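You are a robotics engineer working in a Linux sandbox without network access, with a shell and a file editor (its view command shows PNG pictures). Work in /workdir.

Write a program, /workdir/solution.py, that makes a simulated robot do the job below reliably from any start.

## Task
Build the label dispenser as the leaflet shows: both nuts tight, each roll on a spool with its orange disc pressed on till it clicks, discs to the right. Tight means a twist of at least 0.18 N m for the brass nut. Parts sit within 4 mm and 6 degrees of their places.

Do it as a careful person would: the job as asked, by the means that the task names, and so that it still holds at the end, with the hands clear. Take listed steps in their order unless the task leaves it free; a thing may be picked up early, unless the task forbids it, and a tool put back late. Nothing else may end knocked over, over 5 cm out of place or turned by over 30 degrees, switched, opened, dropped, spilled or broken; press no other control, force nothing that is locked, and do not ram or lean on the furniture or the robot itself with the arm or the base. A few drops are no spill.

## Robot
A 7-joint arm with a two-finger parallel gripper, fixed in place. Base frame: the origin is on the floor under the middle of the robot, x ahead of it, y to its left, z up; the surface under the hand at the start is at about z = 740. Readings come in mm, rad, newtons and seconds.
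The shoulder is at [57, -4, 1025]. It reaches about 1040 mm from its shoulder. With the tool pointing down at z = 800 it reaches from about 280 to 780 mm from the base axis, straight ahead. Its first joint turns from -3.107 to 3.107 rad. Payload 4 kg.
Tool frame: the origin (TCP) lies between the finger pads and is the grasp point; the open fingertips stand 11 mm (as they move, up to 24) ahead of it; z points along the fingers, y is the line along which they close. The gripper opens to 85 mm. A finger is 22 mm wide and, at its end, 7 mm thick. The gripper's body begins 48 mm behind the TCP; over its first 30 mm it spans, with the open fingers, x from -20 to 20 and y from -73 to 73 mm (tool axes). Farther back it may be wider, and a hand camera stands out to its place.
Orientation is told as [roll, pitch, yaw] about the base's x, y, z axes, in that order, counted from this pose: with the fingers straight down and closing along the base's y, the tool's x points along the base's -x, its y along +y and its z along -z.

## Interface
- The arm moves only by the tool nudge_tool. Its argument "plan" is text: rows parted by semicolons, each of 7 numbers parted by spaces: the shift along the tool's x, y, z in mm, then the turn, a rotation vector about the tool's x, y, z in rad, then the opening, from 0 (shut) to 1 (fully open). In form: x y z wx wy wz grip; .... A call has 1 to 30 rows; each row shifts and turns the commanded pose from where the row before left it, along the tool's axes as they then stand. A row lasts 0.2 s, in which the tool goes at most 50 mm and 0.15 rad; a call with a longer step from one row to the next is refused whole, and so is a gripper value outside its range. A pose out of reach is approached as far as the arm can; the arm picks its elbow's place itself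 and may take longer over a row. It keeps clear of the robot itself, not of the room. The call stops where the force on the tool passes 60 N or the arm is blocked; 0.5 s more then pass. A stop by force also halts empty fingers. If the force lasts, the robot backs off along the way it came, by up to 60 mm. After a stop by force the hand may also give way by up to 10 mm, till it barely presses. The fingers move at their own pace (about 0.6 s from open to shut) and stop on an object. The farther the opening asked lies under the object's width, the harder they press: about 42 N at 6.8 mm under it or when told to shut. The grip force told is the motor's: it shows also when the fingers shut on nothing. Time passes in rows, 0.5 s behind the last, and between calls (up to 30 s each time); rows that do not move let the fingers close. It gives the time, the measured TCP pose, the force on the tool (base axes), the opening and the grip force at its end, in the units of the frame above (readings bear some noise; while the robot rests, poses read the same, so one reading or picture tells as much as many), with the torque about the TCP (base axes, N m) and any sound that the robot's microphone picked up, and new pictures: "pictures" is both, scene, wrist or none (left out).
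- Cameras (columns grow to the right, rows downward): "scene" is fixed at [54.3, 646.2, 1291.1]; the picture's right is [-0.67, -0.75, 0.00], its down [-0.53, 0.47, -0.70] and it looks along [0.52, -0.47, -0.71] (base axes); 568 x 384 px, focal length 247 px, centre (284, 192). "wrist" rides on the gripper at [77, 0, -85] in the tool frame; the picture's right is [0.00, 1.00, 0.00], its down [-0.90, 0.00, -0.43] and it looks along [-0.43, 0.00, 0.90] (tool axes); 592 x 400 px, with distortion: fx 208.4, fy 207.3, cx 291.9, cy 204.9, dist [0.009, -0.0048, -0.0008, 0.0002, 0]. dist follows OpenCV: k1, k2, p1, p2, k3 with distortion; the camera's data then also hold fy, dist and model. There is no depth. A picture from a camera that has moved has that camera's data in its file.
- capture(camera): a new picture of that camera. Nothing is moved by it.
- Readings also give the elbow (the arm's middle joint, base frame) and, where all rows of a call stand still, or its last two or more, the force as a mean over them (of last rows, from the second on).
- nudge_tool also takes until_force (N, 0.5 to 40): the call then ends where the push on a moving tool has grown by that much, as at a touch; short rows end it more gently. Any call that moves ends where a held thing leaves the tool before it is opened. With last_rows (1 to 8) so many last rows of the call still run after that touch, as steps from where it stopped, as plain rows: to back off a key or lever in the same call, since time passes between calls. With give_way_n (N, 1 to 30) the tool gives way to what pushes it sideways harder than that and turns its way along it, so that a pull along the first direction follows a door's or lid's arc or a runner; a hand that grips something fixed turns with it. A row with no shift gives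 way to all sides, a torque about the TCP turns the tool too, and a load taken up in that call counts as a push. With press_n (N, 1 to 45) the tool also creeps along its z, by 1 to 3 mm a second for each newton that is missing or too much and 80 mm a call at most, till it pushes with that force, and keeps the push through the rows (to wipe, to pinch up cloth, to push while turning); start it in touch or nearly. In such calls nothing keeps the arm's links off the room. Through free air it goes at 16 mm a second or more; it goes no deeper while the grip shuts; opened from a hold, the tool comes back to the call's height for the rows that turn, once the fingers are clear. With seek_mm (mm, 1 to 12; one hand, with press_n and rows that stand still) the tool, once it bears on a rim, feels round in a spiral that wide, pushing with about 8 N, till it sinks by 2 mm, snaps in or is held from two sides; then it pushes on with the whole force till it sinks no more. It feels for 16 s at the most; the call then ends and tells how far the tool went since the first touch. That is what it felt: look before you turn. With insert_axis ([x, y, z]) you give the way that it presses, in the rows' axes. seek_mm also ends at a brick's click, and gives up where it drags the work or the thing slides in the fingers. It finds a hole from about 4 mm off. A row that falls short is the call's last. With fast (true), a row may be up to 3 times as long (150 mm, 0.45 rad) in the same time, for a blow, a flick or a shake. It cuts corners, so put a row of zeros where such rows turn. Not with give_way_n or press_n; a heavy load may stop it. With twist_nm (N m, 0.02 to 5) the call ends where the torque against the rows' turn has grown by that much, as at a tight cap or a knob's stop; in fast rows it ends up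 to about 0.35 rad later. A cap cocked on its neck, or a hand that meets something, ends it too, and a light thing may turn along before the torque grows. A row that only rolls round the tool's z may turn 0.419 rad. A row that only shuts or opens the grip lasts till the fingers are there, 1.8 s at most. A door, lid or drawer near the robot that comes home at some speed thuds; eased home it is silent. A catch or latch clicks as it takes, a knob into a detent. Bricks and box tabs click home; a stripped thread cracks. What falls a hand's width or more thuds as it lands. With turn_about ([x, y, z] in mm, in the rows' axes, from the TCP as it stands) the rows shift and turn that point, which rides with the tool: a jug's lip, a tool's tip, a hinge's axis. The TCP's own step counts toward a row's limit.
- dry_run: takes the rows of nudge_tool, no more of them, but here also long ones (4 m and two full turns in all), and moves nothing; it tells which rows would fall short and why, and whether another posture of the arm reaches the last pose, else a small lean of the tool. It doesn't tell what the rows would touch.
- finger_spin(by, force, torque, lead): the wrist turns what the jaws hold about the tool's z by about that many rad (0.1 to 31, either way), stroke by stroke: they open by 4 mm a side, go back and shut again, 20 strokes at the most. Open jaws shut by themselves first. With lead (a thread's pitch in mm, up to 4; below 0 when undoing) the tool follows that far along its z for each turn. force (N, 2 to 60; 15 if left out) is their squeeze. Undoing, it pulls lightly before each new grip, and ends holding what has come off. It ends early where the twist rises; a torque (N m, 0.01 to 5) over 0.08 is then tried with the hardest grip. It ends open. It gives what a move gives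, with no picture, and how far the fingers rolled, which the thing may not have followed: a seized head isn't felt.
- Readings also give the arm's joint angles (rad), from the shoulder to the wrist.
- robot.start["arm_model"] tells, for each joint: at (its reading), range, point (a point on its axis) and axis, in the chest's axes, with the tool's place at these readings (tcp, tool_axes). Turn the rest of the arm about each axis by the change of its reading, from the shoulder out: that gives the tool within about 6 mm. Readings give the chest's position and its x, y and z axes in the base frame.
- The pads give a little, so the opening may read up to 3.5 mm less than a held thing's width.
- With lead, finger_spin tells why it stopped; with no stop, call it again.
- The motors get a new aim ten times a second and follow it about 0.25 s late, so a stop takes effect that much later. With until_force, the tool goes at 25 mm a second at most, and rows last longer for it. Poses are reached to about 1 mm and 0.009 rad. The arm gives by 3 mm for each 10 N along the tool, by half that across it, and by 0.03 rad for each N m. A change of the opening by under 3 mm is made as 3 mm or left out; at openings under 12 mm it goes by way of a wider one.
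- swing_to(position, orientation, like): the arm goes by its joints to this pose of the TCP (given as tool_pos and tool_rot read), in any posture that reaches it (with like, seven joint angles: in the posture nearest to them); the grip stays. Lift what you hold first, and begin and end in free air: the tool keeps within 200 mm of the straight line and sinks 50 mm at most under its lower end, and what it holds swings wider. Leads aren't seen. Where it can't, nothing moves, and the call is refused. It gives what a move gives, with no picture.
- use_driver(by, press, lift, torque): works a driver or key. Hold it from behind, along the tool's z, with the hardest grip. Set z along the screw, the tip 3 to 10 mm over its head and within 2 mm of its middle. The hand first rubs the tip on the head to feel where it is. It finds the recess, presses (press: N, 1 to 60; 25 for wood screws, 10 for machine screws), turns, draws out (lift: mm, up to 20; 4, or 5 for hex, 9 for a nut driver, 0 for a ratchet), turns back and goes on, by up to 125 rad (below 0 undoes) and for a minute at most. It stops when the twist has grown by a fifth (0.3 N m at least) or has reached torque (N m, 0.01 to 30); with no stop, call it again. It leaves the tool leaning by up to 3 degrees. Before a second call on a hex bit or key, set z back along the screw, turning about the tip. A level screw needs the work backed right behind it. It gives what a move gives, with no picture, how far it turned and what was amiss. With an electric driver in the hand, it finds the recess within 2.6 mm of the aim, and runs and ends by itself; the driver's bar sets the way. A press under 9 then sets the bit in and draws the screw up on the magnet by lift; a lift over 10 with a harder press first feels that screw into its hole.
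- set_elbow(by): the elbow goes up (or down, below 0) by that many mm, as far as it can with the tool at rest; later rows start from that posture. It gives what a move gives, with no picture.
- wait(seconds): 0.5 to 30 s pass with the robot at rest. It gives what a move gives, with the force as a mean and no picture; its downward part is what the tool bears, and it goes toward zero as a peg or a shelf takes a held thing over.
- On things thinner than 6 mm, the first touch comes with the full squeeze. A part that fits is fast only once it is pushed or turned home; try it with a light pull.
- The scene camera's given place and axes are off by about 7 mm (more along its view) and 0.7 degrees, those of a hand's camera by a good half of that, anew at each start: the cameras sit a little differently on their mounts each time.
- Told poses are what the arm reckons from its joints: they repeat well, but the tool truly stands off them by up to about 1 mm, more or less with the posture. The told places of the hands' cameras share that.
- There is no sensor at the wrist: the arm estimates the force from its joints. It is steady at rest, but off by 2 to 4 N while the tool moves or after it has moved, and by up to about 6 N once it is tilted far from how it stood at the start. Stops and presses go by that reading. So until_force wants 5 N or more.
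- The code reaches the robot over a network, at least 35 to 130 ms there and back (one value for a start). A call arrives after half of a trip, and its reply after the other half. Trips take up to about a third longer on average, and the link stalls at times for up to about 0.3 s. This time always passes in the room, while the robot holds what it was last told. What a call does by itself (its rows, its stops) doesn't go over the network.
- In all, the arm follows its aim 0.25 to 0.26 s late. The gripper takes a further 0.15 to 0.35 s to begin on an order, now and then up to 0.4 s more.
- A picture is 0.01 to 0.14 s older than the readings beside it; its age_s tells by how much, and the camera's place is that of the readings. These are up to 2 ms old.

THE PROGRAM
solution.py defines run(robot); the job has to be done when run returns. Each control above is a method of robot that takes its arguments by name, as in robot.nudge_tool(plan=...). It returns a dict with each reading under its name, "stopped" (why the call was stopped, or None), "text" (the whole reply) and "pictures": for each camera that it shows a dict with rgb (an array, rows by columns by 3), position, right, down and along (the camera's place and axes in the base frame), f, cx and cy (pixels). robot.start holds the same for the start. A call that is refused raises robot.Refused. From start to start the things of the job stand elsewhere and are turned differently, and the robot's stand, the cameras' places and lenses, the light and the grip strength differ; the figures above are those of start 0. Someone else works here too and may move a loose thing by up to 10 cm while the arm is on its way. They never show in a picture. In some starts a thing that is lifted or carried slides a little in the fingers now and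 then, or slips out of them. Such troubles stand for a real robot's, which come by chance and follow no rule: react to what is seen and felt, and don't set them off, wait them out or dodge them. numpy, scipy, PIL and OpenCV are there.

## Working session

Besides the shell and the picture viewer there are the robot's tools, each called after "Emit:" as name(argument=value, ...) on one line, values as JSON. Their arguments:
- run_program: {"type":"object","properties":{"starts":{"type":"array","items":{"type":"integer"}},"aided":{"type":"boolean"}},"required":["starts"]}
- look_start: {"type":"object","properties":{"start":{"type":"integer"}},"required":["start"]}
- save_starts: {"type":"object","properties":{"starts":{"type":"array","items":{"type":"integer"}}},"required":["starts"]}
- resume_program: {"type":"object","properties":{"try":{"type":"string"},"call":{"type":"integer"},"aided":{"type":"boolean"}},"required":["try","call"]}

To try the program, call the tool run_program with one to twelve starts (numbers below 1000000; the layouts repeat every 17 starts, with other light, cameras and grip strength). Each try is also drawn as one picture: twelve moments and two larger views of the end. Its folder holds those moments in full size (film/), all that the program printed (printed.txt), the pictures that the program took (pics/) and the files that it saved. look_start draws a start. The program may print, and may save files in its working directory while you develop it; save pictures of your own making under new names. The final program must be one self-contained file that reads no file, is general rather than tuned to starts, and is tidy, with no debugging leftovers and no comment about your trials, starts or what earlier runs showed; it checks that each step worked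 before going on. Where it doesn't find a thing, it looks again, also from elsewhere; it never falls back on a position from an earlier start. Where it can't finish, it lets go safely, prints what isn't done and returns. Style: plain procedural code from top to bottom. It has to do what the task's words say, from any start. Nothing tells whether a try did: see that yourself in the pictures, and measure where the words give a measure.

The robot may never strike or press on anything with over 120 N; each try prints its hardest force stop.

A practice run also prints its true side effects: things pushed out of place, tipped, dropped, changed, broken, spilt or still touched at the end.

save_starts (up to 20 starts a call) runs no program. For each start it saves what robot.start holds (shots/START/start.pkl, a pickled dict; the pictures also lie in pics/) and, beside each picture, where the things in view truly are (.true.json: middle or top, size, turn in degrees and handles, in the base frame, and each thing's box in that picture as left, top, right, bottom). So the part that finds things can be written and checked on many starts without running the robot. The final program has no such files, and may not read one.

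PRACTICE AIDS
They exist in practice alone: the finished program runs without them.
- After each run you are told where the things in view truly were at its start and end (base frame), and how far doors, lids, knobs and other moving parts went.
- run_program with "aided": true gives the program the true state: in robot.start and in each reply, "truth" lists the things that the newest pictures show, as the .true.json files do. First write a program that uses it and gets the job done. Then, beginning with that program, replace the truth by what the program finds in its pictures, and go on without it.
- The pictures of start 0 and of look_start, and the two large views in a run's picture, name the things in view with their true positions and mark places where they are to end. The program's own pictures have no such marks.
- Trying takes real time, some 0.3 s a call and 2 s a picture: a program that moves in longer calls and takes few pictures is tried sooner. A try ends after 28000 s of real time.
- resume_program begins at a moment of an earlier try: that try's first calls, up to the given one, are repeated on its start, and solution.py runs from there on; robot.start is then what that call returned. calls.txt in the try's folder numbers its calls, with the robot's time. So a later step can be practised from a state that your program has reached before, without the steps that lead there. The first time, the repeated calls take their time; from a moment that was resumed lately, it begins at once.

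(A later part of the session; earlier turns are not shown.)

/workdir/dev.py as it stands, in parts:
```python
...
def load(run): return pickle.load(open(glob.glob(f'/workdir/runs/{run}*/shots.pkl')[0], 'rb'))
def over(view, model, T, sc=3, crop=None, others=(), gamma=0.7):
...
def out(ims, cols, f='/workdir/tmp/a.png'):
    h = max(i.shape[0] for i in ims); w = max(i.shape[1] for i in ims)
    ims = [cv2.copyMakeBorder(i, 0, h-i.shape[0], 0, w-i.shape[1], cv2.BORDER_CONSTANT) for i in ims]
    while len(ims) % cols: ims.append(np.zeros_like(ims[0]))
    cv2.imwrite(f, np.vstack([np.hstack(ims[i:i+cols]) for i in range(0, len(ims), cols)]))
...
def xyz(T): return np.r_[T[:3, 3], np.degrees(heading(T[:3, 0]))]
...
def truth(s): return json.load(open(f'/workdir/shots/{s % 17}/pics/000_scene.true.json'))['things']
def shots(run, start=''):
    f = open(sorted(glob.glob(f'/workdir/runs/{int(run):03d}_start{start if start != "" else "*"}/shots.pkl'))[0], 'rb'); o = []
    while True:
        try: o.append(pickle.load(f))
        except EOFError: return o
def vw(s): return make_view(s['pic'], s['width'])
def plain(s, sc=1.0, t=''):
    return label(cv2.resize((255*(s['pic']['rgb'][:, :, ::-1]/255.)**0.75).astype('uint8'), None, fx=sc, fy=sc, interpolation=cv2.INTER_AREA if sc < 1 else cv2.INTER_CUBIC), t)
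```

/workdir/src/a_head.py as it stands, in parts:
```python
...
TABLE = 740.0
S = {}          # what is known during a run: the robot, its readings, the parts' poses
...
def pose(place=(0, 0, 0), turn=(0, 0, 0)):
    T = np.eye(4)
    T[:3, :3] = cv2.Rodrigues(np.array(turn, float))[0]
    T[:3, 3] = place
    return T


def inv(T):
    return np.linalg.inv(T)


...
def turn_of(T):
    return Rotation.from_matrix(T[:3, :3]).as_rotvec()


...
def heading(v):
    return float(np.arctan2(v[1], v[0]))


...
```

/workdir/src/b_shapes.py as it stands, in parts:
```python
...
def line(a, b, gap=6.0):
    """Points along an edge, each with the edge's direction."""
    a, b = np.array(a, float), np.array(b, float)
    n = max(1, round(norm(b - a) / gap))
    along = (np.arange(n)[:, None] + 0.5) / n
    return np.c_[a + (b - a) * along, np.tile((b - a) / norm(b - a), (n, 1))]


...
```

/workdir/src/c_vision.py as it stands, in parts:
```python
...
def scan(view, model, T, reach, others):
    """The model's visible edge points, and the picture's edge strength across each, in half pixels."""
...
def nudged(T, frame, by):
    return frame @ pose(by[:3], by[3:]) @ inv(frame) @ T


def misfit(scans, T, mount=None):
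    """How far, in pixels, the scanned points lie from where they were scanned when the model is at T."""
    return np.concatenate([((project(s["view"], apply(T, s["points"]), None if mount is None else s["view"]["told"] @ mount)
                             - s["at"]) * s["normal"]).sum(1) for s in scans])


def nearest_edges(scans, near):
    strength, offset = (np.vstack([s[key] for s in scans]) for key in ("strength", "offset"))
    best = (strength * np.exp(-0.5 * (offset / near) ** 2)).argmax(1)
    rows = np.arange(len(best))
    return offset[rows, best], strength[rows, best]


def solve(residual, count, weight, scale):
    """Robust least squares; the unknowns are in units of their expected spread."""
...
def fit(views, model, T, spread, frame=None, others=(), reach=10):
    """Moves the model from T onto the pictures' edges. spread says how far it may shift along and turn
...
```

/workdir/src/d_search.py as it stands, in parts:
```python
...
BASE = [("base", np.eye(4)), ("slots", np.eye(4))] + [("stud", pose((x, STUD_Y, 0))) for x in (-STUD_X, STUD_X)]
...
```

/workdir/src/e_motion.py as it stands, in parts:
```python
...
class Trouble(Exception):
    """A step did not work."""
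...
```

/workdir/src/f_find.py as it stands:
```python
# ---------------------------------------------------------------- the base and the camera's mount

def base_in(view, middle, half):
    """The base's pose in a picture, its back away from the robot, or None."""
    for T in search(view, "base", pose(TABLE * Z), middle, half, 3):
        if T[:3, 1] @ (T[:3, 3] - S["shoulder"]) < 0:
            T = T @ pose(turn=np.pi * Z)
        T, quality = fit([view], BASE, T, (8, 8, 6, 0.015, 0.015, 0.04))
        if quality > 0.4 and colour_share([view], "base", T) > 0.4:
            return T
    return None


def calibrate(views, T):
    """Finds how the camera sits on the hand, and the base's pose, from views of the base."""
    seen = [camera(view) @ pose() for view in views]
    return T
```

Emit:
run_program(starts=[17,19,20,21,23,24,25,26,27,29,30,32], aided=true)

```text
start 17: the program ran to its end; ended at 32 s after 21 calls; force stops 0; side effects: none; picture: runs/010_start17/film.png
truly, at the start (base frame, mm): dispenser base middle [469.0, 405.0, 763.0], turned -45.0 degrees; side plate middle [187.0, 609.0, 769.0], turned -41.0 degrees; side plate middle [239.0, 585.0, 769.0], turned -57.0 degrees; side plate middle [288.0, 559.0, 769.0], turned -45.0 degrees; side plate middle [312.0, 528.0, 769.0], turned -52.0 degrees; locking bar middle [371.0, 298.0, 746.0], turned -36.0 degrees; steel rod middle [339.0, 210.0, 757.0], turned 41.0 degrees; rubber rod middle [306.0, 181.0, 757.0], turned 41.0 degrees; spool middle [510.0, 150.0, 780.0], turned -48.0 degrees; red label roll middle [649.0, 35.0, 760.0], turned 129.0 degrees; spool middle [576.0, 210.0, 780.0], turned -48.0 degrees; yellow label roll middle [709.0, 153.0, 760.0], turned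 80.0 degrees; spool middle [643.0, 270.0, 780.0], turned -48.0 degrees; blue label roll middle [540.0, 46.0, 760.0], turned 162.0 degrees; brass nut middle [38.0, 452.0, 747.0], turned 39.0 degrees; brass nut middle [204.0, 301.0, 747.0], turned -89.0 degrees
truly, at the end (base frame, mm): dispenser base middle [469.0, 405.0, 763.0], turned -45.0 degrees; side plate middle [187.0, 609.0, 769.0], turned -41.0 degrees; side plate middle [239.0, 585.0, 769.0], turned -57.0 degrees; side plate middle [288.0, 559.0, 769.0], turned -45.0 degrees; side plate middle [312.0, 528.0, 769.0], turned -52.0 degrees; locking bar middle [371.0, 298.0, 746.0], turned -36.0 degrees; steel rod middle [339.0, 210.0, 757.0], turned 41.0 degrees; rubber rod middle [306.0, 181.0, 757.0], turned 41.0 degrees; spool middle [510.0, 150.0, 780.0], turned -48.0 degrees; red label roll middle [649.0, 35.0, 760.0], turned 129.0 degrees; spool middle [576.0, 210.0, 780.0], turned -48.0 degrees; yellow label roll middle [709.0, 153.0, 760.0], turned 80.0 degrees; spool middle [643.0, 270.0, 780.0], turned -48.0 degrees; blue label roll middle [540.0, 46.0, 760.0], turned 162.0 degrees; brass nut middle [38.0, 452.0, 747.0], turned 39.0 degrees; brass nut middle [204.0, 301.0, 747.0], turned -89.0 degrees

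start 19: the program ran to its end; ended at 32 s after 21 calls; force stops 0; side effects: none; picture: runs/010_start19/film.png
truly, at the start (base frame, mm): dispenser base middle [570.0, 412.0, 763.0], turned -45.0 degrees; side plate middle [328.0, 686.0, 769.0], turned -35.0 degrees; side plate middle [349.0, 628.0, 769.0], turned -40.0 degrees; side plate middle [406.0, 601.0, 769.0], turned -42.0 degrees; side plate middle [442.0, 586.0, 769.0], turned -45.0 degrees; locking bar middle [473.0, 309.0, 746.0], turned -39.0 degrees; steel rod middle [395.0, 281.0, 757.0], turned 47.0 degrees; rubber rod middle [365.0, 248.0, 757.0], turned 47.0 degrees; spool middle [608.0, 160.0, 780.0], turned -45.0 degrees; red label roll middle [811.0, 95.0, 760.0], turned -53.0 degrees; spool middle [672.0, 223.0, 780.0], turned -45.0 degrees; yellow label roll middle [869.0, 269.0, 760.0], turned -58.0 degrees; spool middle [735.0, 287.0, 780.0], turned -45.0 degrees; blue label roll middle [685.0, -13.0, 760.0], turned -104.0 degrees; brass nut middle [198.0, 489.0, 747.0], turned -18.0 degrees; brass nut middle [204.0, 391.0, 747.0], turned 147.0 degrees
truly, at the end (base frame, mm): dispenser base middle [570.0, 412.0, 763.0], turned -45.0 degrees; side plate middle [328.0, 686.0, 769.0], turned -35.0 degrees; side plate middle [349.0, 628.0, 769.0], turned -40.0 degrees; side plate middle [406.0, 601.0, 769.0], turned -42.0 degrees; side plate middle [442.0, 586.0, 769.0], turned -45.0 degrees; locking bar middle [473.0, 309.0, 746.0], turned -39.0 degrees; steel rod middle [395.0, 281.0, 757.0], turned 47.0 degrees; rubber rod middle [365.0, 248.0, 757.0], turned 47.0 degrees; spool middle [608.0, 160.0, 780.0], turned -45.0 degrees; red label roll middle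 [811.0, 95.0, 760.0], turned -53.0 degrees; spool middle [672.0, 223.0, 780.0], turned -45.0 degrees; yellow label roll middle [869.0, 269.0, 760.0], turned -58.0 degrees; spool middle [735.0, 287.0, 780.0], turned -45.0 degrees; blue label roll middle [685.0, -13.0, 760.0], turned -104.0 degrees; brass nut middle [198.0, 489.0, 747.0], turned -18.0 degrees; brass nut middle [204.0, 391.0, 747.0], turned 147.0 degrees

start 20: the program ran to its end; ended at 32 s after 21 calls; force stops 0; side effects: none; picture: runs/010_start20/film.png
truly, at the start (base frame, mm): dispenser base middle [445.0, 470.0, 763.0], turned -43.0 degrees; side plate middle [227.0, 711.0, 769.0], turned -39.0 degrees; side plate middle [240.0, 657.0, 769.0], turned -47.0 degrees; side plate middle [307.0, 644.0, 769.0], turned -44.0 degrees; side plate middle [317.0, 603.0, 769.0], turned -47.0 degrees; locking bar middle [358.0, 389.0, 746.0], turned -44.0 degrees; steel rod middle [320.0, 297.0, 757.0], turned 53.0 degrees; rubber rod middle [293.0, 262.0, 757.0], turned 53.0 degrees; spool middle [480.0, 203.0, 780.0], turned -47.0 degrees; red label roll middle [628.0, 145.0, 760.0], turned 76.0 degrees; spool middle [546.0, 264.0, 780.0], turned -47.0 degrees; yellow label roll middle [752.0, 173.0, 760.0], turned -76.0 degrees; spool middle [660.0, 299.0, 774.0], turned 91.0 degrees; blue label roll middle [523.0, 77.0, 760.0], turned -66.0 degrees; brass nut middle [68.0, 553.0, 747.0], turned -122.0 degrees; brass nut middle [141.0, 384.0, 747.0], turned -173.0 degrees
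truly, at the end (base frame, mm): dispenser base middle [445.0, 470.0, 763.0], turned -43.0 degrees; side plate middle [227.0, 711.0, 769.0], turned -39.0 degrees; side plate middle [240.0, 657.0, 769.0], turned -47.0 degrees; side plate middle [307.0, 644.0, 769.0], turned -44.0 degrees; side plate middle [317.0, 603.0, 769.0], turned -47.0 degrees; locking bar middle [358.0, 389.0, 746.0], turned -44.0 degrees; steel rod middle [320.0, 297.0, 757.0], turned 53.0 degrees; rubber rod middle [293.0, 262.0, 757.0], turned 53.0 degrees; spool middle [480.0, 203.0, 780.0], turned -47.0 degrees; red label roll middle [628.0, 145.0, 760.0], turned 76.0 degrees; spool middle [546.0, 264.0, 780.0], turned -47.0 degrees; yellow label roll middle [752.0, 173.0, 760.0], turned -76.0 degrees; spool middle [660.0, 299.0, 774.0], turned 91.0 degrees; blue label roll middle [523.0, 77.0, 760.0], turned -66.0 degrees; brass nut middle [68.0, 553.0, 747.0], turned -122.0 degrees; brass nut middle [141.0, 384.0, 747.0], turned -173.0 degrees

start 21: the program ran to its end; ended at 32 s after 21 calls; force stops 0; side effects: none; picture: runs/010_start21/film.png
truly, at the start (base frame, mm): dispenser base middle [473.0, 342.0, 763.0], turned -44.0 degrees; side plate middle [262.0, 626.0, 769.0], turned -47.0 degrees; side plate middle [285.0, 573.0, 769.0], turned -62.0 degrees; side plate middle [348.0, 561.0, 769.0], turned -45.0 degrees; side plate middle [352.0, 502.0, 769.0], turned -57.0 degrees; locking bar middle [366.0, 241.0, 746.0], turned -47.0 degrees; steel rod middle [331.0, 203.0, 757.0], turned 41.0 degrees; rubber rod middle [298.0, 174.0, 757.0], turned 41.0 degrees; spool middle [559.0, 67.0, 774.0], turned 39.0 degrees; red label roll middle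 [722.0, 18.0, 760.0], turned 155.0 degrees; spool middle [625.0, 131.0, 773.0], turned -67.0 degrees; yellow label roll middle [789.0, 193.0, 760.0], turned -159.0 degrees; spool middle [652.0, 236.0, 780.0], turned -44.0 degrees; blue label roll middle [602.0, -41.0, 760.0], turned -137.0 degrees; brass nut middle [170.0, 326.0, 747.0], turned -134.0 degrees; clip disc middle [173.0, 475.0, 748.0], turned 122.0 degrees
truly, at the end (base frame, mm): dispenser base middle [473.0, 342.0, 763.0], turned -44.0 degrees; side plate middle [262.0, 626.0, 769.0], turned -47.0 degrees; side plate middle [285.0, 573.0, 769.0], turned -62.0 degrees; side plate middle [348.0, 561.0, 769.0], turned -45.0 degrees; side plate middle [352.0, 502.0, 769.0], turned -57.0 degrees; locking bar middle [366.0, 241.0, 746.0], turned -47.0 degrees; steel rod middle [331.0, 203.0, 757.0], turned 41.0 degrees; rubber rod middle [298.0, 174.0, 757.0], turned 41.0 degrees; spool middle [559.0, 67.0, 774.0], turned 39.0 degrees; red label roll middle [722.0, 18.0, 760.0], turned 155.0 degrees; spool middle [625.0, 131.0, 773.0], turned -67.0 degrees; yellow label roll middle [789.0, 193.0, 760.0], turned -159.0 degrees; spool middle [652.0, 236.0, 780.0], turned -44.0 degrees; blue label roll middle [602.0, -41.0, 760.0], turned -137.0 degrees; brass nut middle [170.0, 326.0, 747.0], turned -134.0 degrees; clip disc middle [173.0, 475.0, 748.0], turned 122.0 degrees

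start 23: the program ran to its end; ended at 31 s after 20 calls; force stops 0; side effects: none; picture: runs/010_start23/film.png
truly, at the start (base frame, mm): dispenser base middle [381.0, 451.0, 763.0], turned -43.0 degrees; side plate middle [132.0, 703.0, 769.0], turned -36.0 degrees; side plate middle [205.0, 695.0, 769.0], turned -58.0 degrees; side plate middle [204.0, 623.0, 769.0], turned -47.0 degrees; side plate middle [231.0, 568.0, 769.0], turned -44.0 degrees; locking bar middle [298.0, 359.0, 746.0], turned -45.0 degrees; steel rod middle [260.0, 300.0, 757.0], turned 49.0 degrees; rubber rod middle [231.0, 267.0, 757.0], turned 49.0 degrees; spool middle [426.0, 206.0, 780.0], turned -46.0 degrees; red label roll middle [648.0, 136.0, 760.0], turned 141.0 degrees; spool middle [491.0, 268.0, 780.0], turned -46.0 degrees; yellow label roll middle [732.0, 355.0, 760.0], turned 100.0 degrees; spool middle [556.0, 331.0, 780.0], turned -46.0 degrees; blue label roll middle [490.0, 129.0, 760.0], turned 30.0 degrees; brass nut middle [-36.0, 536.0, 747.0], turned -56.0 degrees; brass nut middle [102.0, 411.0, 747.0], turned 15.0 degrees
truly, at the end (base frame, mm): dispenser base middle [381.0, 451.0, 763.0], turned -43.0 degrees; side plate middle [132.0, 703.0, 769.0], turned -36.0 degrees; side plate middle [205.0, 695.0, 769.0], turned -58.0 degrees; side plate middle [204.0, 623.0, 769.0], turned -47.0 degrees; side plate middle [231.0, 568.0, 769.0], turned -44.0 degrees; locking bar middle [298.0, 359.0, 746.0], turned -45.0 degrees; steel rod middle [260.0, 300.0, 757.0], turned 49.0 degrees; rubber rod middle [231.0, 267.0, 757.0], turned 49.0 degrees; spool middle [426.0, 206.0, 780.0], turned -46.0 degrees; red label roll middle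 [648.0, 136.0, 760.0], turned 141.0 degrees; spool middle [491.0, 268.0, 780.0], turned -46.0 degrees; yellow label roll middle [732.0, 355.0, 760.0], turned 100.0 degrees; spool middle [556.0, 331.0, 780.0], turned -46.0 degrees; blue label roll middle [490.0, 129.0, 760.0], turned 30.0 degrees; brass nut middle [-36.0, 536.0, 747.0], turned -56.0 degrees; brass nut middle [102.0, 411.0, 747.0], turned 15.0 degrees

start 24: the program ran to its end; ended at 34 s after 21 calls; force stops 0; side effects: none; picture: runs/010_start24/film.png
truly, at the start (base frame, mm): dispenser base middle [550.0, 0.0, 763.0], turned -88.0 degrees; side plate middle [524.0, 338.0, 769.0], turned -89.0 degrees; side plate middle [524.0, 292.0, 769.0], turned -99.0 degrees; side plate middle [529.0, 250.0, 769.0], turned -90.0 degrees; side plate middle [537.0, 200.0, 769.0], turned -83.0 degrees; locking bar middle [403.0, 10.0, 746.0], turned -91.0 degrees; steel rod middle [330.0, 26.0, 757.0], turned -6.0 degrees; rubber rod middle [287.0, 31.0, 757.0], turned -6.0 degrees; spool middle [437.0, -214.0, 780.0], turned -87.0 degrees; red label roll middle [448.0, -327.0, 760.0], turned 163.0 degrees; spool middle [527.0, -210.0, 780.0], turned -87.0 degrees; yellow label roll middle [721.0, -183.0, 760.0], turned -94.0 degrees; spool middle [596.0, -322.0, 773.0], turned 168.0 degrees; blue label roll middle [325.0, -360.0, 760.0], turned 103.0 degrees; brass nut middle [319.0, 294.0, 747.0], turned 121.0 degrees; brass nut middle [282.0, 234.0, 747.0], turned 131.0 degrees
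truly, at the end (base frame, mm): dispenser base middle [550.0, 0.0, 763.0], turned -88.0 degrees; locking bar middle [403.0, 10.0, 746.0], turned -91.0 degrees; steel rod middle [330.0, 26.0, 757.0], turned -6.0 degrees; rubber rod middle [287.0, 31.0, 757.0], turned -6.0 degrees; spool middle [437.0, -214.0, 780.0], turned -87.0 degrees; red label roll middle [448.0, -327.0, 760.0], turned 163.0 degrees; spool middle [527.0, -210.0, 780.0], turned -87.0 degrees; yellow label roll middle [721.0, -183.0, 760.0], turned -94.0 degrees; spool middle [596.0, -322.0, 773.0], turned 168.0 degrees; blue label roll middle [325.0, -360.0, 760.0], turned 103.0 degrees; brass nut middle [319.0, 294.0, 747.0], turned 121.0 degrees; brass nut middle [282.0, 234.0, 747.0], turned 131.0 degrees; clip disc middle [373.0, 218.0, 748.0], turned 95.0 degrees; clip disc middle [341.0, -186.0, 748.0], turned 12.0 degrees; spool block middle [527.0, -210.0, 747.0], turned -87.0 degrees; long divider middle [405.0, -565.0, 764.0], turned -90.0 degrees

start 25: the program ran to its end; ended at 35 s after 20 calls; force stops 0; side effects: none; picture: runs/010_start25/film.png
truly, at the start (base frame, mm): dispenser base middle [462.0, 382.0, 763.0], turned -46.0 degrees; side plate middle [266.0, 659.0, 769.0], turned -46.0 degrees; side plate middle [267.0, 600.0, 769.0], turned -46.0 degrees; side plate middle [276.0, 547.0, 769.0], turned -49.0 degrees; side plate middle [306.0, 521.0, 769.0], turned -44.0 degrees; locking bar middle [368.0, 295.0, 746.0], turned -43.0 degrees; steel rod middle [277.0, 270.0, 757.0], turned 45.0 degrees; rubber rod middle [246.0, 239.0, 757.0], turned 45.0 degrees; spool middle [511.0, 135.0, 780.0], turned -46.0 degrees; red label roll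 middle [663.0, 110.0, 760.0], turned -21.0 degrees; spool middle [576.0, 198.0, 780.0], turned -46.0 degrees; yellow label roll middle [773.0, 191.0, 760.0], turned -82.0 degrees; spool middle [641.0, 260.0, 780.0], turned -46.0 degrees; blue label roll middle [638.0, 18.0, 760.0], turned 142.0 degrees; brass nut middle [66.0, 366.0, 747.0], turned -91.0 degrees; brass nut middle [146.0, 364.0, 747.0], turned -117.0 degrees
truly, at the end (base frame, mm): dispenser base middle [462.0, 382.0, 763.0], turned -46.0 degrees; side plate middle [266.0, 659.0, 769.0], turned -46.0 degrees; side plate middle [267.0, 600.0, 769.0], turned -46.0 degrees; side plate middle [276.0, 547.0, 769.0], turned -49.0 degrees; side plate middle [306.0, 521.0, 769.0], turned -44.0 degrees; locking bar middle [368.0, 295.0, 746.0], turned -43.0 degrees; steel rod middle [277.0, 270.0, 757.0], turned 45.0 degrees; rubber rod middle [246.0, 239.0, 757.0], turned 45.0 degrees; spool middle [511.0, 135.0, 780.0], turned -46.0 degrees; red label roll middle [663.0, 110.0, 760.0], turned -21.0 degrees; spool middle [576.0, 198.0, 780.0], turned -46.0 degrees; yellow label roll middle [773.0, 191.0, 760.0], turned -82.0 degrees; spool middle [641.0, 260.0, 780.0], turned -46.0 degrees; blue label roll middle [638.0, 18.0, 760.0], turned 142.0 degrees; brass nut middle [66.0, 366.0, 747.0], turned -91.0 degrees; brass nut middle [146.0, 364.0, 747.0], turned -117.0 degrees

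start 26: the program ran to its end; ended at 33 s after 21 calls; force stops 0; side effects: none; picture: runs/010_start26/film.png
truly, at the start (base frame, mm): dispenser base middle [520.0, 49.0, 763.0], turned -92.0 degrees; side plate middle [534.0, 400.0, 769.0], turned -90.0 degrees; side plate middle [673.0, 337.0, 769.0], turned -96.0 degrees; side plate middle [538.0, 287.0, 769.0], turned -92.0 degrees; side plate middle [566.0, 241.0, 769.0], turned -94.0 degrees; locking bar middle [658.0, -20.0, 746.0], turned 89.0 degrees; steel rod middle [373.0, 117.0, 757.0], turned 4.0 degrees; rubber rod middle [329.0, 114.0, 757.0], turned 4.0 degrees; spool middle [390.0, -162.0, 780.0], turned -88.0 degrees; red label roll middle [525.0, -252.0, 760.0], turned -29.0 degrees; spool middle [480.0, -159.0, 780.0], turned -88.0 degrees; yellow label roll middle [689.0, -272.0, 760.0], turned 96.0 degrees; spool middle [570.0, -157.0, 780.0], turned -88.0 degrees; blue label roll middle [428.0, -251.0, 760.0], turned -20.0 degrees; brass nut middle [304.0, 403.0, 747.0], turned -58.0 degrees; brass nut middle [266.0, 174.0, 747.0], turned -73.0 degrees
truly, at the end (base frame, mm): dispenser base middle [520.0, 49.0, 763.0], turned -92.0 degrees; side plate middle [534.0, 400.0, 769.0], turned -90.0 degrees; side plate middle [673.0, 337.0, 769.0], turned -96.0 degrees; side plate middle [538.0, 287.0, 769.0], turned -92.0 degrees; side plate middle [566.0, 241.0, 769.0], turned -94.0 degrees; locking bar middle [658.0, -20.0, 746.0], turned 89.0 degrees; steel rod middle [373.0, 117.0, 757.0], turned 4.0 degrees; rubber rod middle [329.0, 114.0, 757.0], turned 4.0 degrees; spool middle [390.0, -162.0, 780.0], turned -88.0 degrees; red label roll middle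 [525.0, -252.0, 760.0], turned -29.0 degrees; spool middle [480.0, -159.0, 780.0], turned -88.0 degrees; yellow label roll middle [689.0, -272.0, 760.0], turned 96.0 degrees; spool middle [570.0, -157.0, 780.0], turned -88.0 degrees; blue label roll middle [428.0, -251.0, 760.0], turned -20.0 degrees; brass nut middle [266.0, 174.0, 747.0], turned -73.0 degrees; clip disc middle [344.0, -258.0, 748.0], turned 1.0 degrees

start 27: the program ran to its end; ended at 33 s after 21 calls; force stops 0; side effects: none; picture: runs/010_start27/film.png
truly, at the start (base frame, mm): dispenser base middle [483.0, 493.0, 763.0], turned -51.0 degrees; side plate middle [307.0, 780.0, 769.0], turned -39.0 degrees; side plate middle [288.0, 704.0, 769.0], turned -46.0 degrees; side plate middle [297.0, 639.0, 769.0], turned -48.0 degrees; side plate middle [353.0, 639.0, 769.0], turned -47.0 degrees; locking bar middle [366.0, 378.0, 746.0], turned -43.0 degrees; steel rod middle [361.0, 314.0, 757.0], turned 42.0 degrees; rubber rod middle [329.0, 285.0, 757.0], turned 42.0 degrees; spool middle [537.0, 231.0, 780.0], turned -45.0 degrees; red label roll middle [711.0, 146.0, 760.0], turned -173.0 degrees; spool middle [724.0, 267.0, 773.0], turned -13.0 degrees; yellow label roll middle [805.0, 365.0, 760.0], turned -30.0 degrees; spool middle [700.0, 399.0, 774.0], turned -93.0 degrees; blue label roll middle [622.0, 85.0, 760.0], turned -93.0 degrees; brass nut middle [102.0, 591.0, 747.0], turned 159.0 degrees; brass nut middle [122.0, 508.0, 747.0], turned 146.0 degrees
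truly, at the end (base frame, mm): dispenser base middle [483.0, 493.0, 763.0], turned -51.0 degrees; side plate middle [307.0, 780.0, 769.0], turned -39.0 degrees; side plate middle [288.0, 704.0, 769.0], turned -46.0 degrees; side plate middle [297.0, 639.0, 769.0], turned -48.0 degrees; side plate middle [353.0, 639.0, 769.0], turned -47.0 degrees; locking bar middle [366.0, 378.0, 746.0], turned -43.0 degrees; steel rod middle [361.0, 314.0, 757.0], turned 42.0 degrees; rubber rod middle [329.0, 285.0, 757.0], turned 42.0 degrees; spool middle [537.0, 231.0, 780.0], turned -45.0 degrees; red label roll middle [711.0, 146.0, 760.0], turned -173.0 degrees; spool middle [724.0, 267.0, 773.0], turned -13.0 degrees; yellow label roll middle [805.0, 365.0, 760.0], turned -30.0 degrees; spool middle [700.0, 399.0, 774.0], turned -93.0 degrees; blue label roll middle [622.0, 85.0, 760.0], turned -93.0 degrees; brass nut middle [102.0, 591.0, 747.0], turned 159.0 degrees; brass nut middle [122.0, 508.0, 747.0], turned 146.0 degrees

start 29: the program ran to its end; ended at 33 s after 20 calls; force stops 0; side effects: none; picture: runs/010_start29/film.png
truly, at the start (base frame, mm): dispenser base middle [372.0, 505.0, 763.0], turned -45.0 degrees; side plate middle [189.0, 828.0, 769.0], turned -51.0 degrees; side plate middle [174.0, 748.0, 769.0], turned -43.0 degrees; side plate middle [225.0, 712.0, 769.0], turned -52.0 degrees; side plate middle [250.0, 663.0, 769.0], turned -56.0 degrees; locking bar middle [263.0, 442.0, 746.0], turned -45.0 degrees; steel rod middle [218.0, 401.0, 757.0], turned 44.0 degrees; rubber rod middle [186.0, 371.0, 757.0], turned 44.0 degrees; spool middle [468.0, 204.0, 773.0], turned 173.0 degrees; red label roll middle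 [598.0, 261.0, 760.0], turned -57.0 degrees; spool middle [516.0, 348.0, 780.0], turned -50.0 degrees; yellow label roll middle [742.0, 362.0, 760.0], turned 23.0 degrees; spool middle [634.0, 425.0, 775.0], turned -54.0 degrees; blue label roll middle [566.0, 169.0, 760.0], turned -82.0 degrees; brass nut middle [37.0, 545.0, 747.0], turned -39.0 degrees; brass nut middle [75.0, 489.0, 747.0], turned 76.0 degrees
truly, at the end (base frame, mm): dispenser base middle [372.0, 505.0, 763.0], turned -45.0 degrees; side plate middle [189.0, 828.0, 769.0], turned -51.0 degrees; side plate middle [174.0, 748.0, 769.0], turned -43.0 degrees; side plate middle [225.0, 712.0, 769.0], turned -52.0 degrees; side plate middle [250.0, 663.0, 769.0], turned -56.0 degrees; locking bar middle [263.0, 442.0, 746.0], turned -45.0 degrees; steel rod middle [218.0, 401.0, 757.0], turned 44.0 degrees; rubber rod middle [186.0, 371.0, 757.0], turned 44.0 degrees; spool middle [468.0, 204.0, 773.0], turned 173.0 degrees; red label roll middle [598.0, 261.0, 760.0], turned -57.0 degrees; spool middle [516.0, 348.0, 780.0], turned -50.0 degrees; yellow label roll middle [742.0, 362.0, 760.0], turned 23.0 degrees; spool middle [634.0, 425.0, 775.0], turned -54.0 degrees; blue label roll middle [566.0, 169.0, 760.0], turned -82.0 degrees; brass nut middle [37.0, 545.0, 747.0], turned -39.0 degrees; brass nut middle [75.0, 489.0, 747.0], turned 76.0 degrees

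start 30: the program ran to its end; ended at 31 s after 19 calls; force stops 0; side effects: none; picture: runs/010_start30/film.png
truly, at the start (base frame, mm): dispenser base middle [536.0, 460.0, 763.0], turned -44.0 degrees; side plate middle [275.0, 690.0, 769.0], turned -43.0 degrees; side plate middle [319.0, 672.0, 769.0], turned -35.0 degrees; side plate middle [361.0, 626.0, 769.0], turned -42.0 degrees; side plate middle [408.0, 605.0, 769.0], turned -53.0 degrees; locking bar middle [404.0, 422.0, 746.0], turned -45.0 degrees; steel rod middle [370.0, 331.0, 757.0], turned 51.0 degrees; rubber rod middle [342.0, 297.0, 757.0], turned 51.0 degrees; spool middle [570.0, 169.0, 780.0], turned -40.0 degrees; red label roll middle [729.0, 212.0, 760.0], turned 46.0 degrees; spool middle [628.0, 238.0, 780.0], turned -40.0 degrees; yellow label roll middle [819.0, 249.0, 760.0], turned -164.0 degrees; spool middle [808.0, 400.0, 773.0], turned 100.0 degrees; blue label roll middle [682.0, 121.0, 760.0], turned 28.0 degrees; brass nut middle [102.0, 517.0, 747.0], turned 135.0 degrees; brass nut middle [171.0, 437.0, 747.0], turned -3.0 degrees
truly, at the end (base frame, mm): dispenser base middle [536.0, 460.0, 763.0], turned -44.0 degrees; side plate middle [275.0, 690.0, 769.0], turned -43.0 degrees; side plate middle [319.0, 672.0, 769.0], turned -35.0 degrees; side plate middle [361.0, 626.0, 769.0], turned -42.0 degrees; side plate middle [408.0, 605.0, 769.0], turned -53.0 degrees; locking bar middle [404.0, 422.0, 746.0], turned -45.0 degrees; steel rod middle [370.0, 331.0, 757.0], turned 51.0 degrees; rubber rod middle [342.0, 297.0, 757.0], turned 51.0 degrees; spool middle [570.0, 169.0, 780.0], turned -40.0 degrees; red label roll middle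 [729.0, 212.0, 760.0], turned 46.0 degrees; spool middle [628.0, 238.0, 780.0], turned -40.0 degrees; yellow label roll middle [819.0, 249.0, 760.0], turned -164.0 degrees; spool middle [808.0, 400.0, 773.0], turned 100.0 degrees; blue label roll middle [682.0, 121.0, 760.0], turned 28.0 degrees; brass nut middle [102.0, 517.0, 747.0], turned 135.0 degrees; brass nut middle [171.0, 437.0, 747.0], turned -3.0 degrees

start 32: the program ran to its end; ended at 35 s after 21 calls; force stops 0; side effects: none; picture: runs/010_start32/film.png
truly, at the start (base frame, mm): dispenser base middle [507.0, 422.0, 763.0], turned -45.0 degrees; side plate middle [229.0, 654.0, 769.0], turned -46.0 degrees; side plate middle [301.0, 645.0, 769.0], turned -48.0 degrees; side plate middle [298.0, 573.0, 769.0], turned -40.0 degrees; side plate middle [356.0, 567.0, 769.0], turned -45.0 degrees; locking bar middle [409.0, 328.0, 746.0], turned -43.0 degrees; steel rod middle [328.0, 310.0, 757.0], turned 38.0 degrees; rubber rod middle [294.0, 283.0, 757.0], turned 38.0 degrees; spool middle [537.0, 160.0, 780.0], turned -45.0 degrees; red label roll middle [614.0, 61.0, 760.0], turned -39.0 degrees; spool middle [601.0, 223.0, 780.0], turned -45.0 degrees; yellow label roll middle [760.0, 202.0, 760.0], turned 144.0 degrees; spool middle [780.0, 376.0, 773.0], turned -42.0 degrees; blue label roll middle [678.0, 143.0, 760.0], turned -46.0 degrees; brass nut middle [98.0, 495.0, 747.0], turned -142.0 degrees; brass nut middle [152.0, 389.0, 747.0], turned 145.0 degrees
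truly, at the end (base frame, mm): dispenser base middle [507.0, 422.0, 763.0], turned -45.0 degrees; side plate middle [229.0, 654.0, 769.0], turned -46.0 degrees; side plate middle [301.0, 645.0, 769.0], turned -48.0 degrees; side plate middle [298.0, 573.0, 769.0], turned -40.0 degrees; side plate middle [356.0, 567.0, 769.0], turned -45.0 degrees; locking bar middle [409.0, 328.0, 746.0], turned -43.0 degrees; steel rod middle [328.0, 310.0, 757.0], turned 38.0 degrees; rubber rod middle [294.0, 283.0, 757.0], turned 38.0 degrees; spool middle [537.0, 160.0, 780.0], turned -45.0 degrees; red label roll middle [614.0, 61.0, 760.0], turned -39.0 degrees; spool middle [601.0, 223.0, 780.0], turned -45.0 degrees; yellow label roll middle [760.0, 202.0, 760.0], turned 144.0 degrees; spool middle [780.0, 376.0, 773.0], turned -42.0 degrees; blue label roll middle [678.0, 143.0, 760.0], turned -46.0 degrees; brass nut middle [98.0, 495.0, 747.0], turned -142.0 degrees; brass nut middle [152.0, 389.0, 747.0], turned 145.0 degrees
```

```bash
cd /workdir && python - <<'E'
s=open('src/f_find.py').read()
s=s[:s.index('def calibrate')]+'''def calibrate(views, T):
    """Finds how the camera sits on the hand from views of the base. Gives the base's pose."""
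    spread = np.array([5, 5, 5, 0.02, 0.02, 0.02, 10, 10, 0.05])
    each = [fit([view], BASE, T, (12, 12, 8, 0.02, 0.02, 0.03), reach=18) for view in views]
    scans = [scan(view, BASE, own, 2, ()) for view, (own, quality) in zip(views, each) if quality > 0.35]
    if len(scans) < 2:
        raise Trouble("the base is not seen well enough")

    def changed(x):
        by = x * spread
        return nudged(T, pose(T[:3, 3]), (by[6], by[7], 0, 0, 0, by[8])), S["mount"] @ pose(by[:3], by[3:6])

    for scale in (4.0, 1.0, 0.6, 0.4):
        offset, strength = nearest_edges(scans, 0.8)
        T, S["mount"] = changed(solve(lambda x: misfit(scans, *changed(x)) - offset, 9, strength, scale))
        if scale <= 1:
            scans = [scan(view, BASE, T, 2, ()) for view in views]
    return T


'''
open('src/f_find.py','w').write(s)
E
cat > t4.py <<'E'
from dev import *
cal={}
for st in (17,19,20,21,23,24,25,26,27,29,30,32):
    sh=shots(10,st); S.update(sh[0]['state']); S['mount']=np.eye(4)
    V=[vw(s) for s in sh]; t=time.time()
    b=[t for t in truth(st) if t['name']=='dispenser base'][0]
    T=base_in(V[0],np.array(b['centre'][:2])+20,120)
    T=pose((*T[:2,3],TABLE),heading(T[:3,0])*Z)
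    T=calibrate([V[i] for i in (0,4,5,6)],T)
    f=[fit([V[i]],BASE,T,(2,2,2,0,0,0.01),reach=4) for i in (0,1,3,4,5,6,7)]
    print(st,xyz(T)-[*b['centre'][:2],740,b['yaw']],S['mount'][:3,3],np.degrees(turn_of(S['mount'])),'q',np.array([q for _,q in f]),'maxdev',np.abs([xyz(a)-xyz(T) for a,_ in f]).max(0),round(time.time()-t,1))
    cal[st]=(T,S['mount'])
pickle.dump(cal,open('tmp/cal10.pkl','wb'))
E
python t4.py
```

```text
17 [ 1.13 -0.2   0.   -0.17] [ 0.59  2.67 -2.86] [ 0.14 -0.09 -0.45] q [0.88 0.68 0.69 0.63 0.71 0.63 0.62] maxdev [2.02 1.24 2.69 0.12] 0.9
19 [ 1.51  0.17  0.   -1.43] [ 0.49 -5.35  4.43] [-0.32 -0.23  1.04] q [0.86 0.53 0.74 0.67 0.67 0.71 0.67] maxdev [2.11 4.37 3.07 0.25] 0.8
20 [ 0.79 -0.76  0.   -0.12] [-1.89 -0.88 -0.2 ] [ 0.36 -0.12  0.44] q [0.88 0.66 0.74 0.68 0.65 0.71 0.69] maxdev [0.49 1.12 2.12 0.16] 0.8
21 [ 0.45  0.11  0.   -0.34] [ 2.46  2.64 -1.7 ] [-0.12 -0.04  0.05] q [0.91 0.67 0.8  0.61 0.73 0.68 0.62] maxdev [0.61 0.43 1.03 0.09] 0.8
23 [ 0.09  0.48  0.   -0.45] [-1.58  1.32 -9.16] [-0.01  0.25 -0.02] q [0.86 0.61 0.63 0.59 0.65 0.64 0.61] maxdev [2.55 0.58 5.32 0.24] 0.8
24 [-0.45 -0.21  0.   -0.5 ] [ -1.08   0.65 -12.09] [-0.36  0.21  0.41] q [0.86 0.6  0.69 0.62 0.71 0.69 0.63] maxdev [1.63 1.42 2.54 0.19] 0.8
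25 [ 0.32  0.07  0.   -0.27] [-0.1  -3.43  2.68] [-0.28  0.16 -0.53] q [0.89 0.64 0.74 0.7  0.64 0.68 0.62] maxdev [2.04 1.41 3.82 0.3 ] 0.8
26 [-0.26  0.23  0.   -0.4 ] [-3.67  2.2  -0.23] [-0.01 -0.11  0.01] q [0.87 0.64 0.71 0.65 0.74 0.66 0.6 ] maxdev [1.52 1.63 3.61 0.35] 0.8
27 [-0.2  -0.13  0.    0.22] [-2.29  1.61  2.31] [ 0.2  -0.08  0.56] q [0.92 0.66 0.81 0.66 0.72 0.68 0.7 ] maxdev [0.73 0.7  1.11 0.13] 0.8
29 [-1.36 -0.72  0.   -0.06] [-4.42  3.8   2.  ] [ 0.06  0.24 -0.06] q [0.88 0.7  0.77 0.68 0.7  0.73 0.67] maxdev [2.67 0.88 4.18 0.24] 0.8
30 [-0.41  0.21  0.    1.11] [-1.19 -1.96  1.07] [-0.47  0.3  -0.71] q [0.89 0.7  0.73 0.69 0.7  0.75 0.69] maxdev [2.56 2.29 2.19 0.04] 0.8
32 [ 0.87 -0.79  0.    0.46] [ 2.23  2.5  -8.41] [ 0.04 -0.53  0.3 ] q [0.92 0.63 0.71 0.62 0.72 0.68 0.7 ] maxdev [1.14 0.92 3.09 0.11] 0.8
```

```bash
cd /workdir && cat > t5.py <<'E'
from dev import *
cal=pickle.load(open('tmp/cal10.pkl','rb'))
st=23
sh=shots(10,st); S.update(sh[0]['state']); T,S['mount']=cal[st]
V=[vw(s) for s in sh]
for i in (0,1,3,4,5,6,7):
    a,q=fit([V[i]],BASE,T,(8,8,8,0.02,0.02,0.02),reach=10); print(i,xyz(a)-xyz(T),np.degrees(turn_of(inv(T)@a)),round(q,2),V[i]['age_s'],V[i]['f'])
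out([over(V[i],BASE,T,sc=2,crop=(900,620)) for i in (0,4,5,6)],2)
E
python t5.py
```

```text
0 [ 0.03  0.03 -0.5   0.04] [-0.19 -0.07  0.04] 0.87 0.044 208.4
1 [ 0.66 -0.77  1.88  0.02] [ 0.1  -0.94  0.02] 0.66 0.028 208.4
3 [ 0.28 -0.13 -0.49 -0.24] [ 0.85  0.74 -0.24] 0.7 0.026 208.4
4 [-0.13 -0.11 -1.08 -0.15] [-0.31  0.13 -0.15] 0.63 0.039 208.4
5 [-0.08 -0.02  0.62  0.02] [-0.11 -0.38  0.02] 0.69 0.044 208.4
6 [-0.04 -0.28 -0.45  0.07] [ 0.29 -0.44  0.07] 0.67 0.039 208.4
7 [-2.34 -0.44 -4.94  0.24] [-0.4  -0.15  0.24] 0.62 0.048 208.4
```

View /workdir/tmp/a.png

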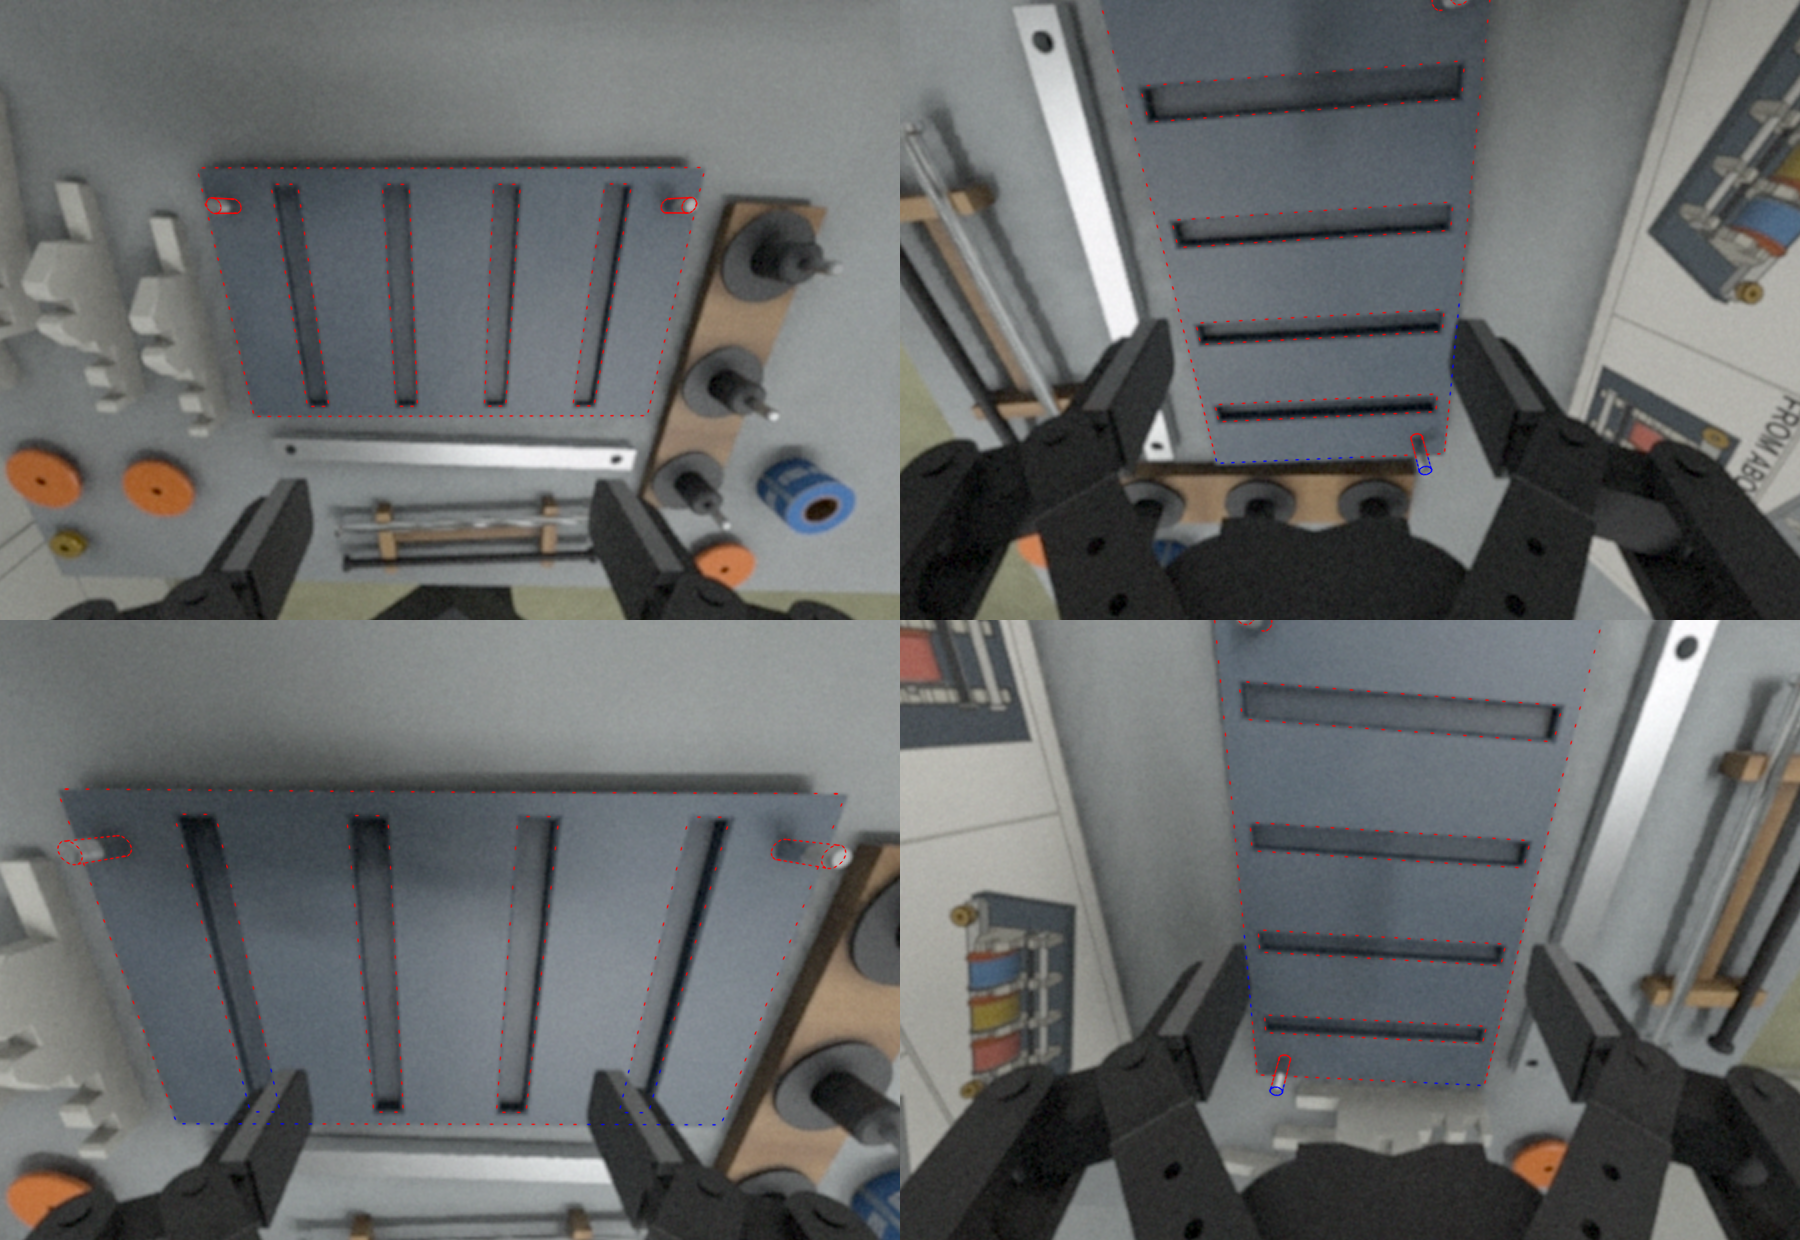

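```bash
cd /workdir && cat > t5.py <<'E'
from dev import *
cal=pickle.load(open('tmp/cal10.pkl','rb'))
for st in cal:
    sh=shots(10,st); S.update(sh[0]['state']); T,S['mount']=cal[st]
    V=[vw(s) for s in sh]; V=[V[i] for i in (0,1,3,4,5,6,7)]
    p=sh[0]['pic']; lens=np.array([p['f'],p['fy'],p['cx'],p['cy'],p['dist'][0],p['dist'][1]]); l0=lens.copy()
    spread=np.array([5,5,5,.02,.02,.02,10,10,.05, 3,0.5,4,4,0.02,0.005])
    def setl(l):
        for v in V: v.update(f=l[0],fy=l[1],cx=l[2],cy=l[3],dist=np.r_[l[4:6],p['dist'][2:]])
    def changed(x):
        by=x*spread; l=lens+np.r_[by[9],by[9]+by[10],by[11:]]; setl(l)
        return nudged(T,pose(T[:3,3]),(by[6],by[7],0,0,0,by[8])),S['mount']@pose(by[:3],by[3:6])
    res=[]
    for it in range(5):
        scans=[scan(v,BASE,T,4,()) for v in V]; offset,strength=nearest_edges(scans,2 if it<2 else 1)
        x=solve(lambda x:misfit(scans,*changed(x))-offset,len(spread),strength,0.7)
        res.append(np.median(abs(offset[strength>0.2])))
        T,S['mount']=changed(x); by=x*spread; lens=lens+np.r_[by[9],by[9]+by[10],by[11:]]
    f=[fit([v],BASE,T,(2,2,2,0,0,0.01),reach=4) for v in V]
    print(st,l0[:4],(lens-l0)*[1,1,1,1,100,100],S['mount'][:3,3],np.degrees(turn_of(S['mount'])),np.array(res)[[0,-1]],np.abs([xyz(a)-xyz(T) for a,_ in f]).max(0))
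E
python t5.py
```

```text
17 [208.4 207.3 291.9 204.9] [-0.24 -0.8  -0.6  -1.41  0.98 -0.39] [ 0.54  2.43 -3.06] [ 0.36 -0.25 -0.19] [0.58 0.47] [0.74 0.42 0.95 0.08]
19 [208.4 207.3 291.9 204.9] [ 0.25  1.17 -0.91 -1.85  0.16  0.1 ] [ 0.19 -5.58  3.6 ] [ 0.1  -0.42  1.43] [0.6  0.47] [3.61 1.7  5.1  0.46]
20 [208.4 207.3 291.9 204.9] [-0.16 -0.19 -0.97 -1.55  0.12 -0.02] [-2.44 -1.33  0.04] [ 0.61 -0.22  0.33] [0.45 0.41] [0.81 1.21 3.43 0.18]
21 [208.4 207.3 291.9 204.9] [-0.83 -0.37 -1.13 -1.6   0.46 -0.18] [ 1.82  2.05 -1.13] [ 0.14 -0.16  0.03] [0.46 0.41] [0.61 0.3  0.56 0.13]
23 [208.4 207.3 291.9 204.9] [-1.05 -1.14 -0.64 -0.99  0.38 -0.24] [-1.83  0.86 -8.13] [ 0.12  0.14 -0.08] [0.53 0.49] [1.93 0.6  3.34 0.34]
24 [208.4 207.3 291.9 204.9] [-0.32 -0.7  -0.7  -0.51  1.01 -0.37] [ -2.36   0.86 -12.29] [-0.25  0.32  0.06] [0.68 0.48] [0.6  0.48 1.51 0.1 ]
25 [208.4 207.3 291.9 204.9] [-0.34  0.24 -0.6  -2.26  0.36 -0.14] [-0.41 -4.05  2.98] [ 0.13  0.1  -0.64] [0.49 0.41] [2.44 0.42 3.18 0.25]
26 [208.4 207.3 291.9 204.9] [-0.66 -0.35 -0.97 -1.87  0.84 -0.31] [-4.56  1.42 -0.06] [ 0.25 -0.15  0.02] [0.47 0.42] [0.3  0.65 0.55 0.08]
27 [208.4 207.3 291.9 204.9] [-0.44 -0.26 -0.69 -1.06  0.22 -0.03] [-3.18  1.43  2.63] [ 0.41 -0.05  0.39] [0.44 0.38] [0.41 0.42 0.61 0.16]
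29 [208.4 207.3 291.9 204.9] [-0.98 -0.89 -1.11 -1.29 -0.2   0.07] [-5.5   3.26  3.24] [ 0.25  0.24 -0.08] [0.5  0.44] [2.14 0.66 3.11 0.27]
30 [208.4 207.3 291.9 204.9] [-0.03  0.2  -0.31 -0.6   0.09 -0.  ] [ 0.32 -2.23  0.93] [-0.36 -0.12 -0.21] [0.66 0.41] [1.41 0.67 3.   0.19]
32 [208.4 207.3 291.9 204.9] [-0.61 -0.48 -0.71 -0.6   0.78 -0.27] [ 1.81  2.61 -8.3 ] [ 0.22 -0.64  0.31] [0.45 0.41] [0.28 0.42 1.64 0.17]
```

```bash
cd /workdir && cat > t5.py <<'E'
from dev import *
cal=pickle.load(open('tmp/cal10.pkl','rb'))
ims=[]
for st in (19,29):
    sh=shots(10,st); S.update(sh[0]['state']); T,S['mount']=cal[st]
    V=[vw(s) for s in sh]
    for i in (0,4,5,6):
        a,q=fit([V[i]],BASE,T,(8,8,8,0.02,0.02,0.02),reach=10); a,q=fit([V[i]],BASE,a,(8,8,8,0.02,0.02,0.02),reach=3)
        s=scan(V[i],BASE,a,3,()); o,w=nearest_edges([s],1.5)
        print(st,i,xyz(a)-xyz(T),np.degrees(turn_of(inv(T)@a)),round(q,2),np.median(abs(o[w>0.2])).round(2), 'toolpic-toolread',V[i]['tool'][:3,3]-sh[i]['state']['tool'][:3,3])
        im=plain(sh[i],1.0)
        for p,n,oo,ww in zip(s['at'],s['normal'],o,w):
            if ww>0.15: cv2.line(im,tuple(np.int32(p*16)),tuple(np.int32((p+n*oo*8)*16)),(0,0,255),1,cv2.LINE_AA,4); cv2.circle(im,tuple(np.int32(p)),1,(0,255,255),-1)
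        ims.append(im[:340,40:560])
out(ims[:3]+ims[4:7],3)
E
python t5.py
```

```text
19 0 [-0.02  0.27 -1.23  0.01] [-0.36  0.32  0.01] 0.85 0.27 toolpic-toolread [0.45 0.38 0.34]
19 4 [-0.07 -0.13 -0.42  0.09] [ 0.32 -0.54  0.1 ] 0.66 0.5 toolpic-toolread [ 0.1  -0.29  0.23]
19 5 [ 0.07 -0.14 -0.11 -0.01] [ 0.06 -0.07 -0.  ] 0.67 0.45 toolpic-toolread [ 0.56 -0.31  0.18]
19 6 [0.02 0.24 0.3  0.01] [-0.19  0.3   0.01] 0.72 0.37 toolpic-toolread [ 0.24 -0.45 -0.07]
29 0 [-0.34  0.2  -1.47  0.06] [-0.33  0.3   0.06] 0.84 0.28 toolpic-toolread [-0.25  0.23 -0.31]
29 4 [-0.05  0.48 -0.18 -0.14] [ 0.28 -0.18 -0.14] 0.68 0.48 toolpic-toolread [-0.75  0.42  0.23]
29 5 [ 0.24  0.   -0.01 -0.01] [ 0.42  0.03 -0.01] 0.74 0.36 toolpic-toolread [0.02 0.37 0.11]
29 6 [ 0.27  0.21 -0.03 -0.06] [-0.58  0.08 -0.06] 0.73 0.34 toolpic-toolread [-0.12 -0.08 -0.18]
```

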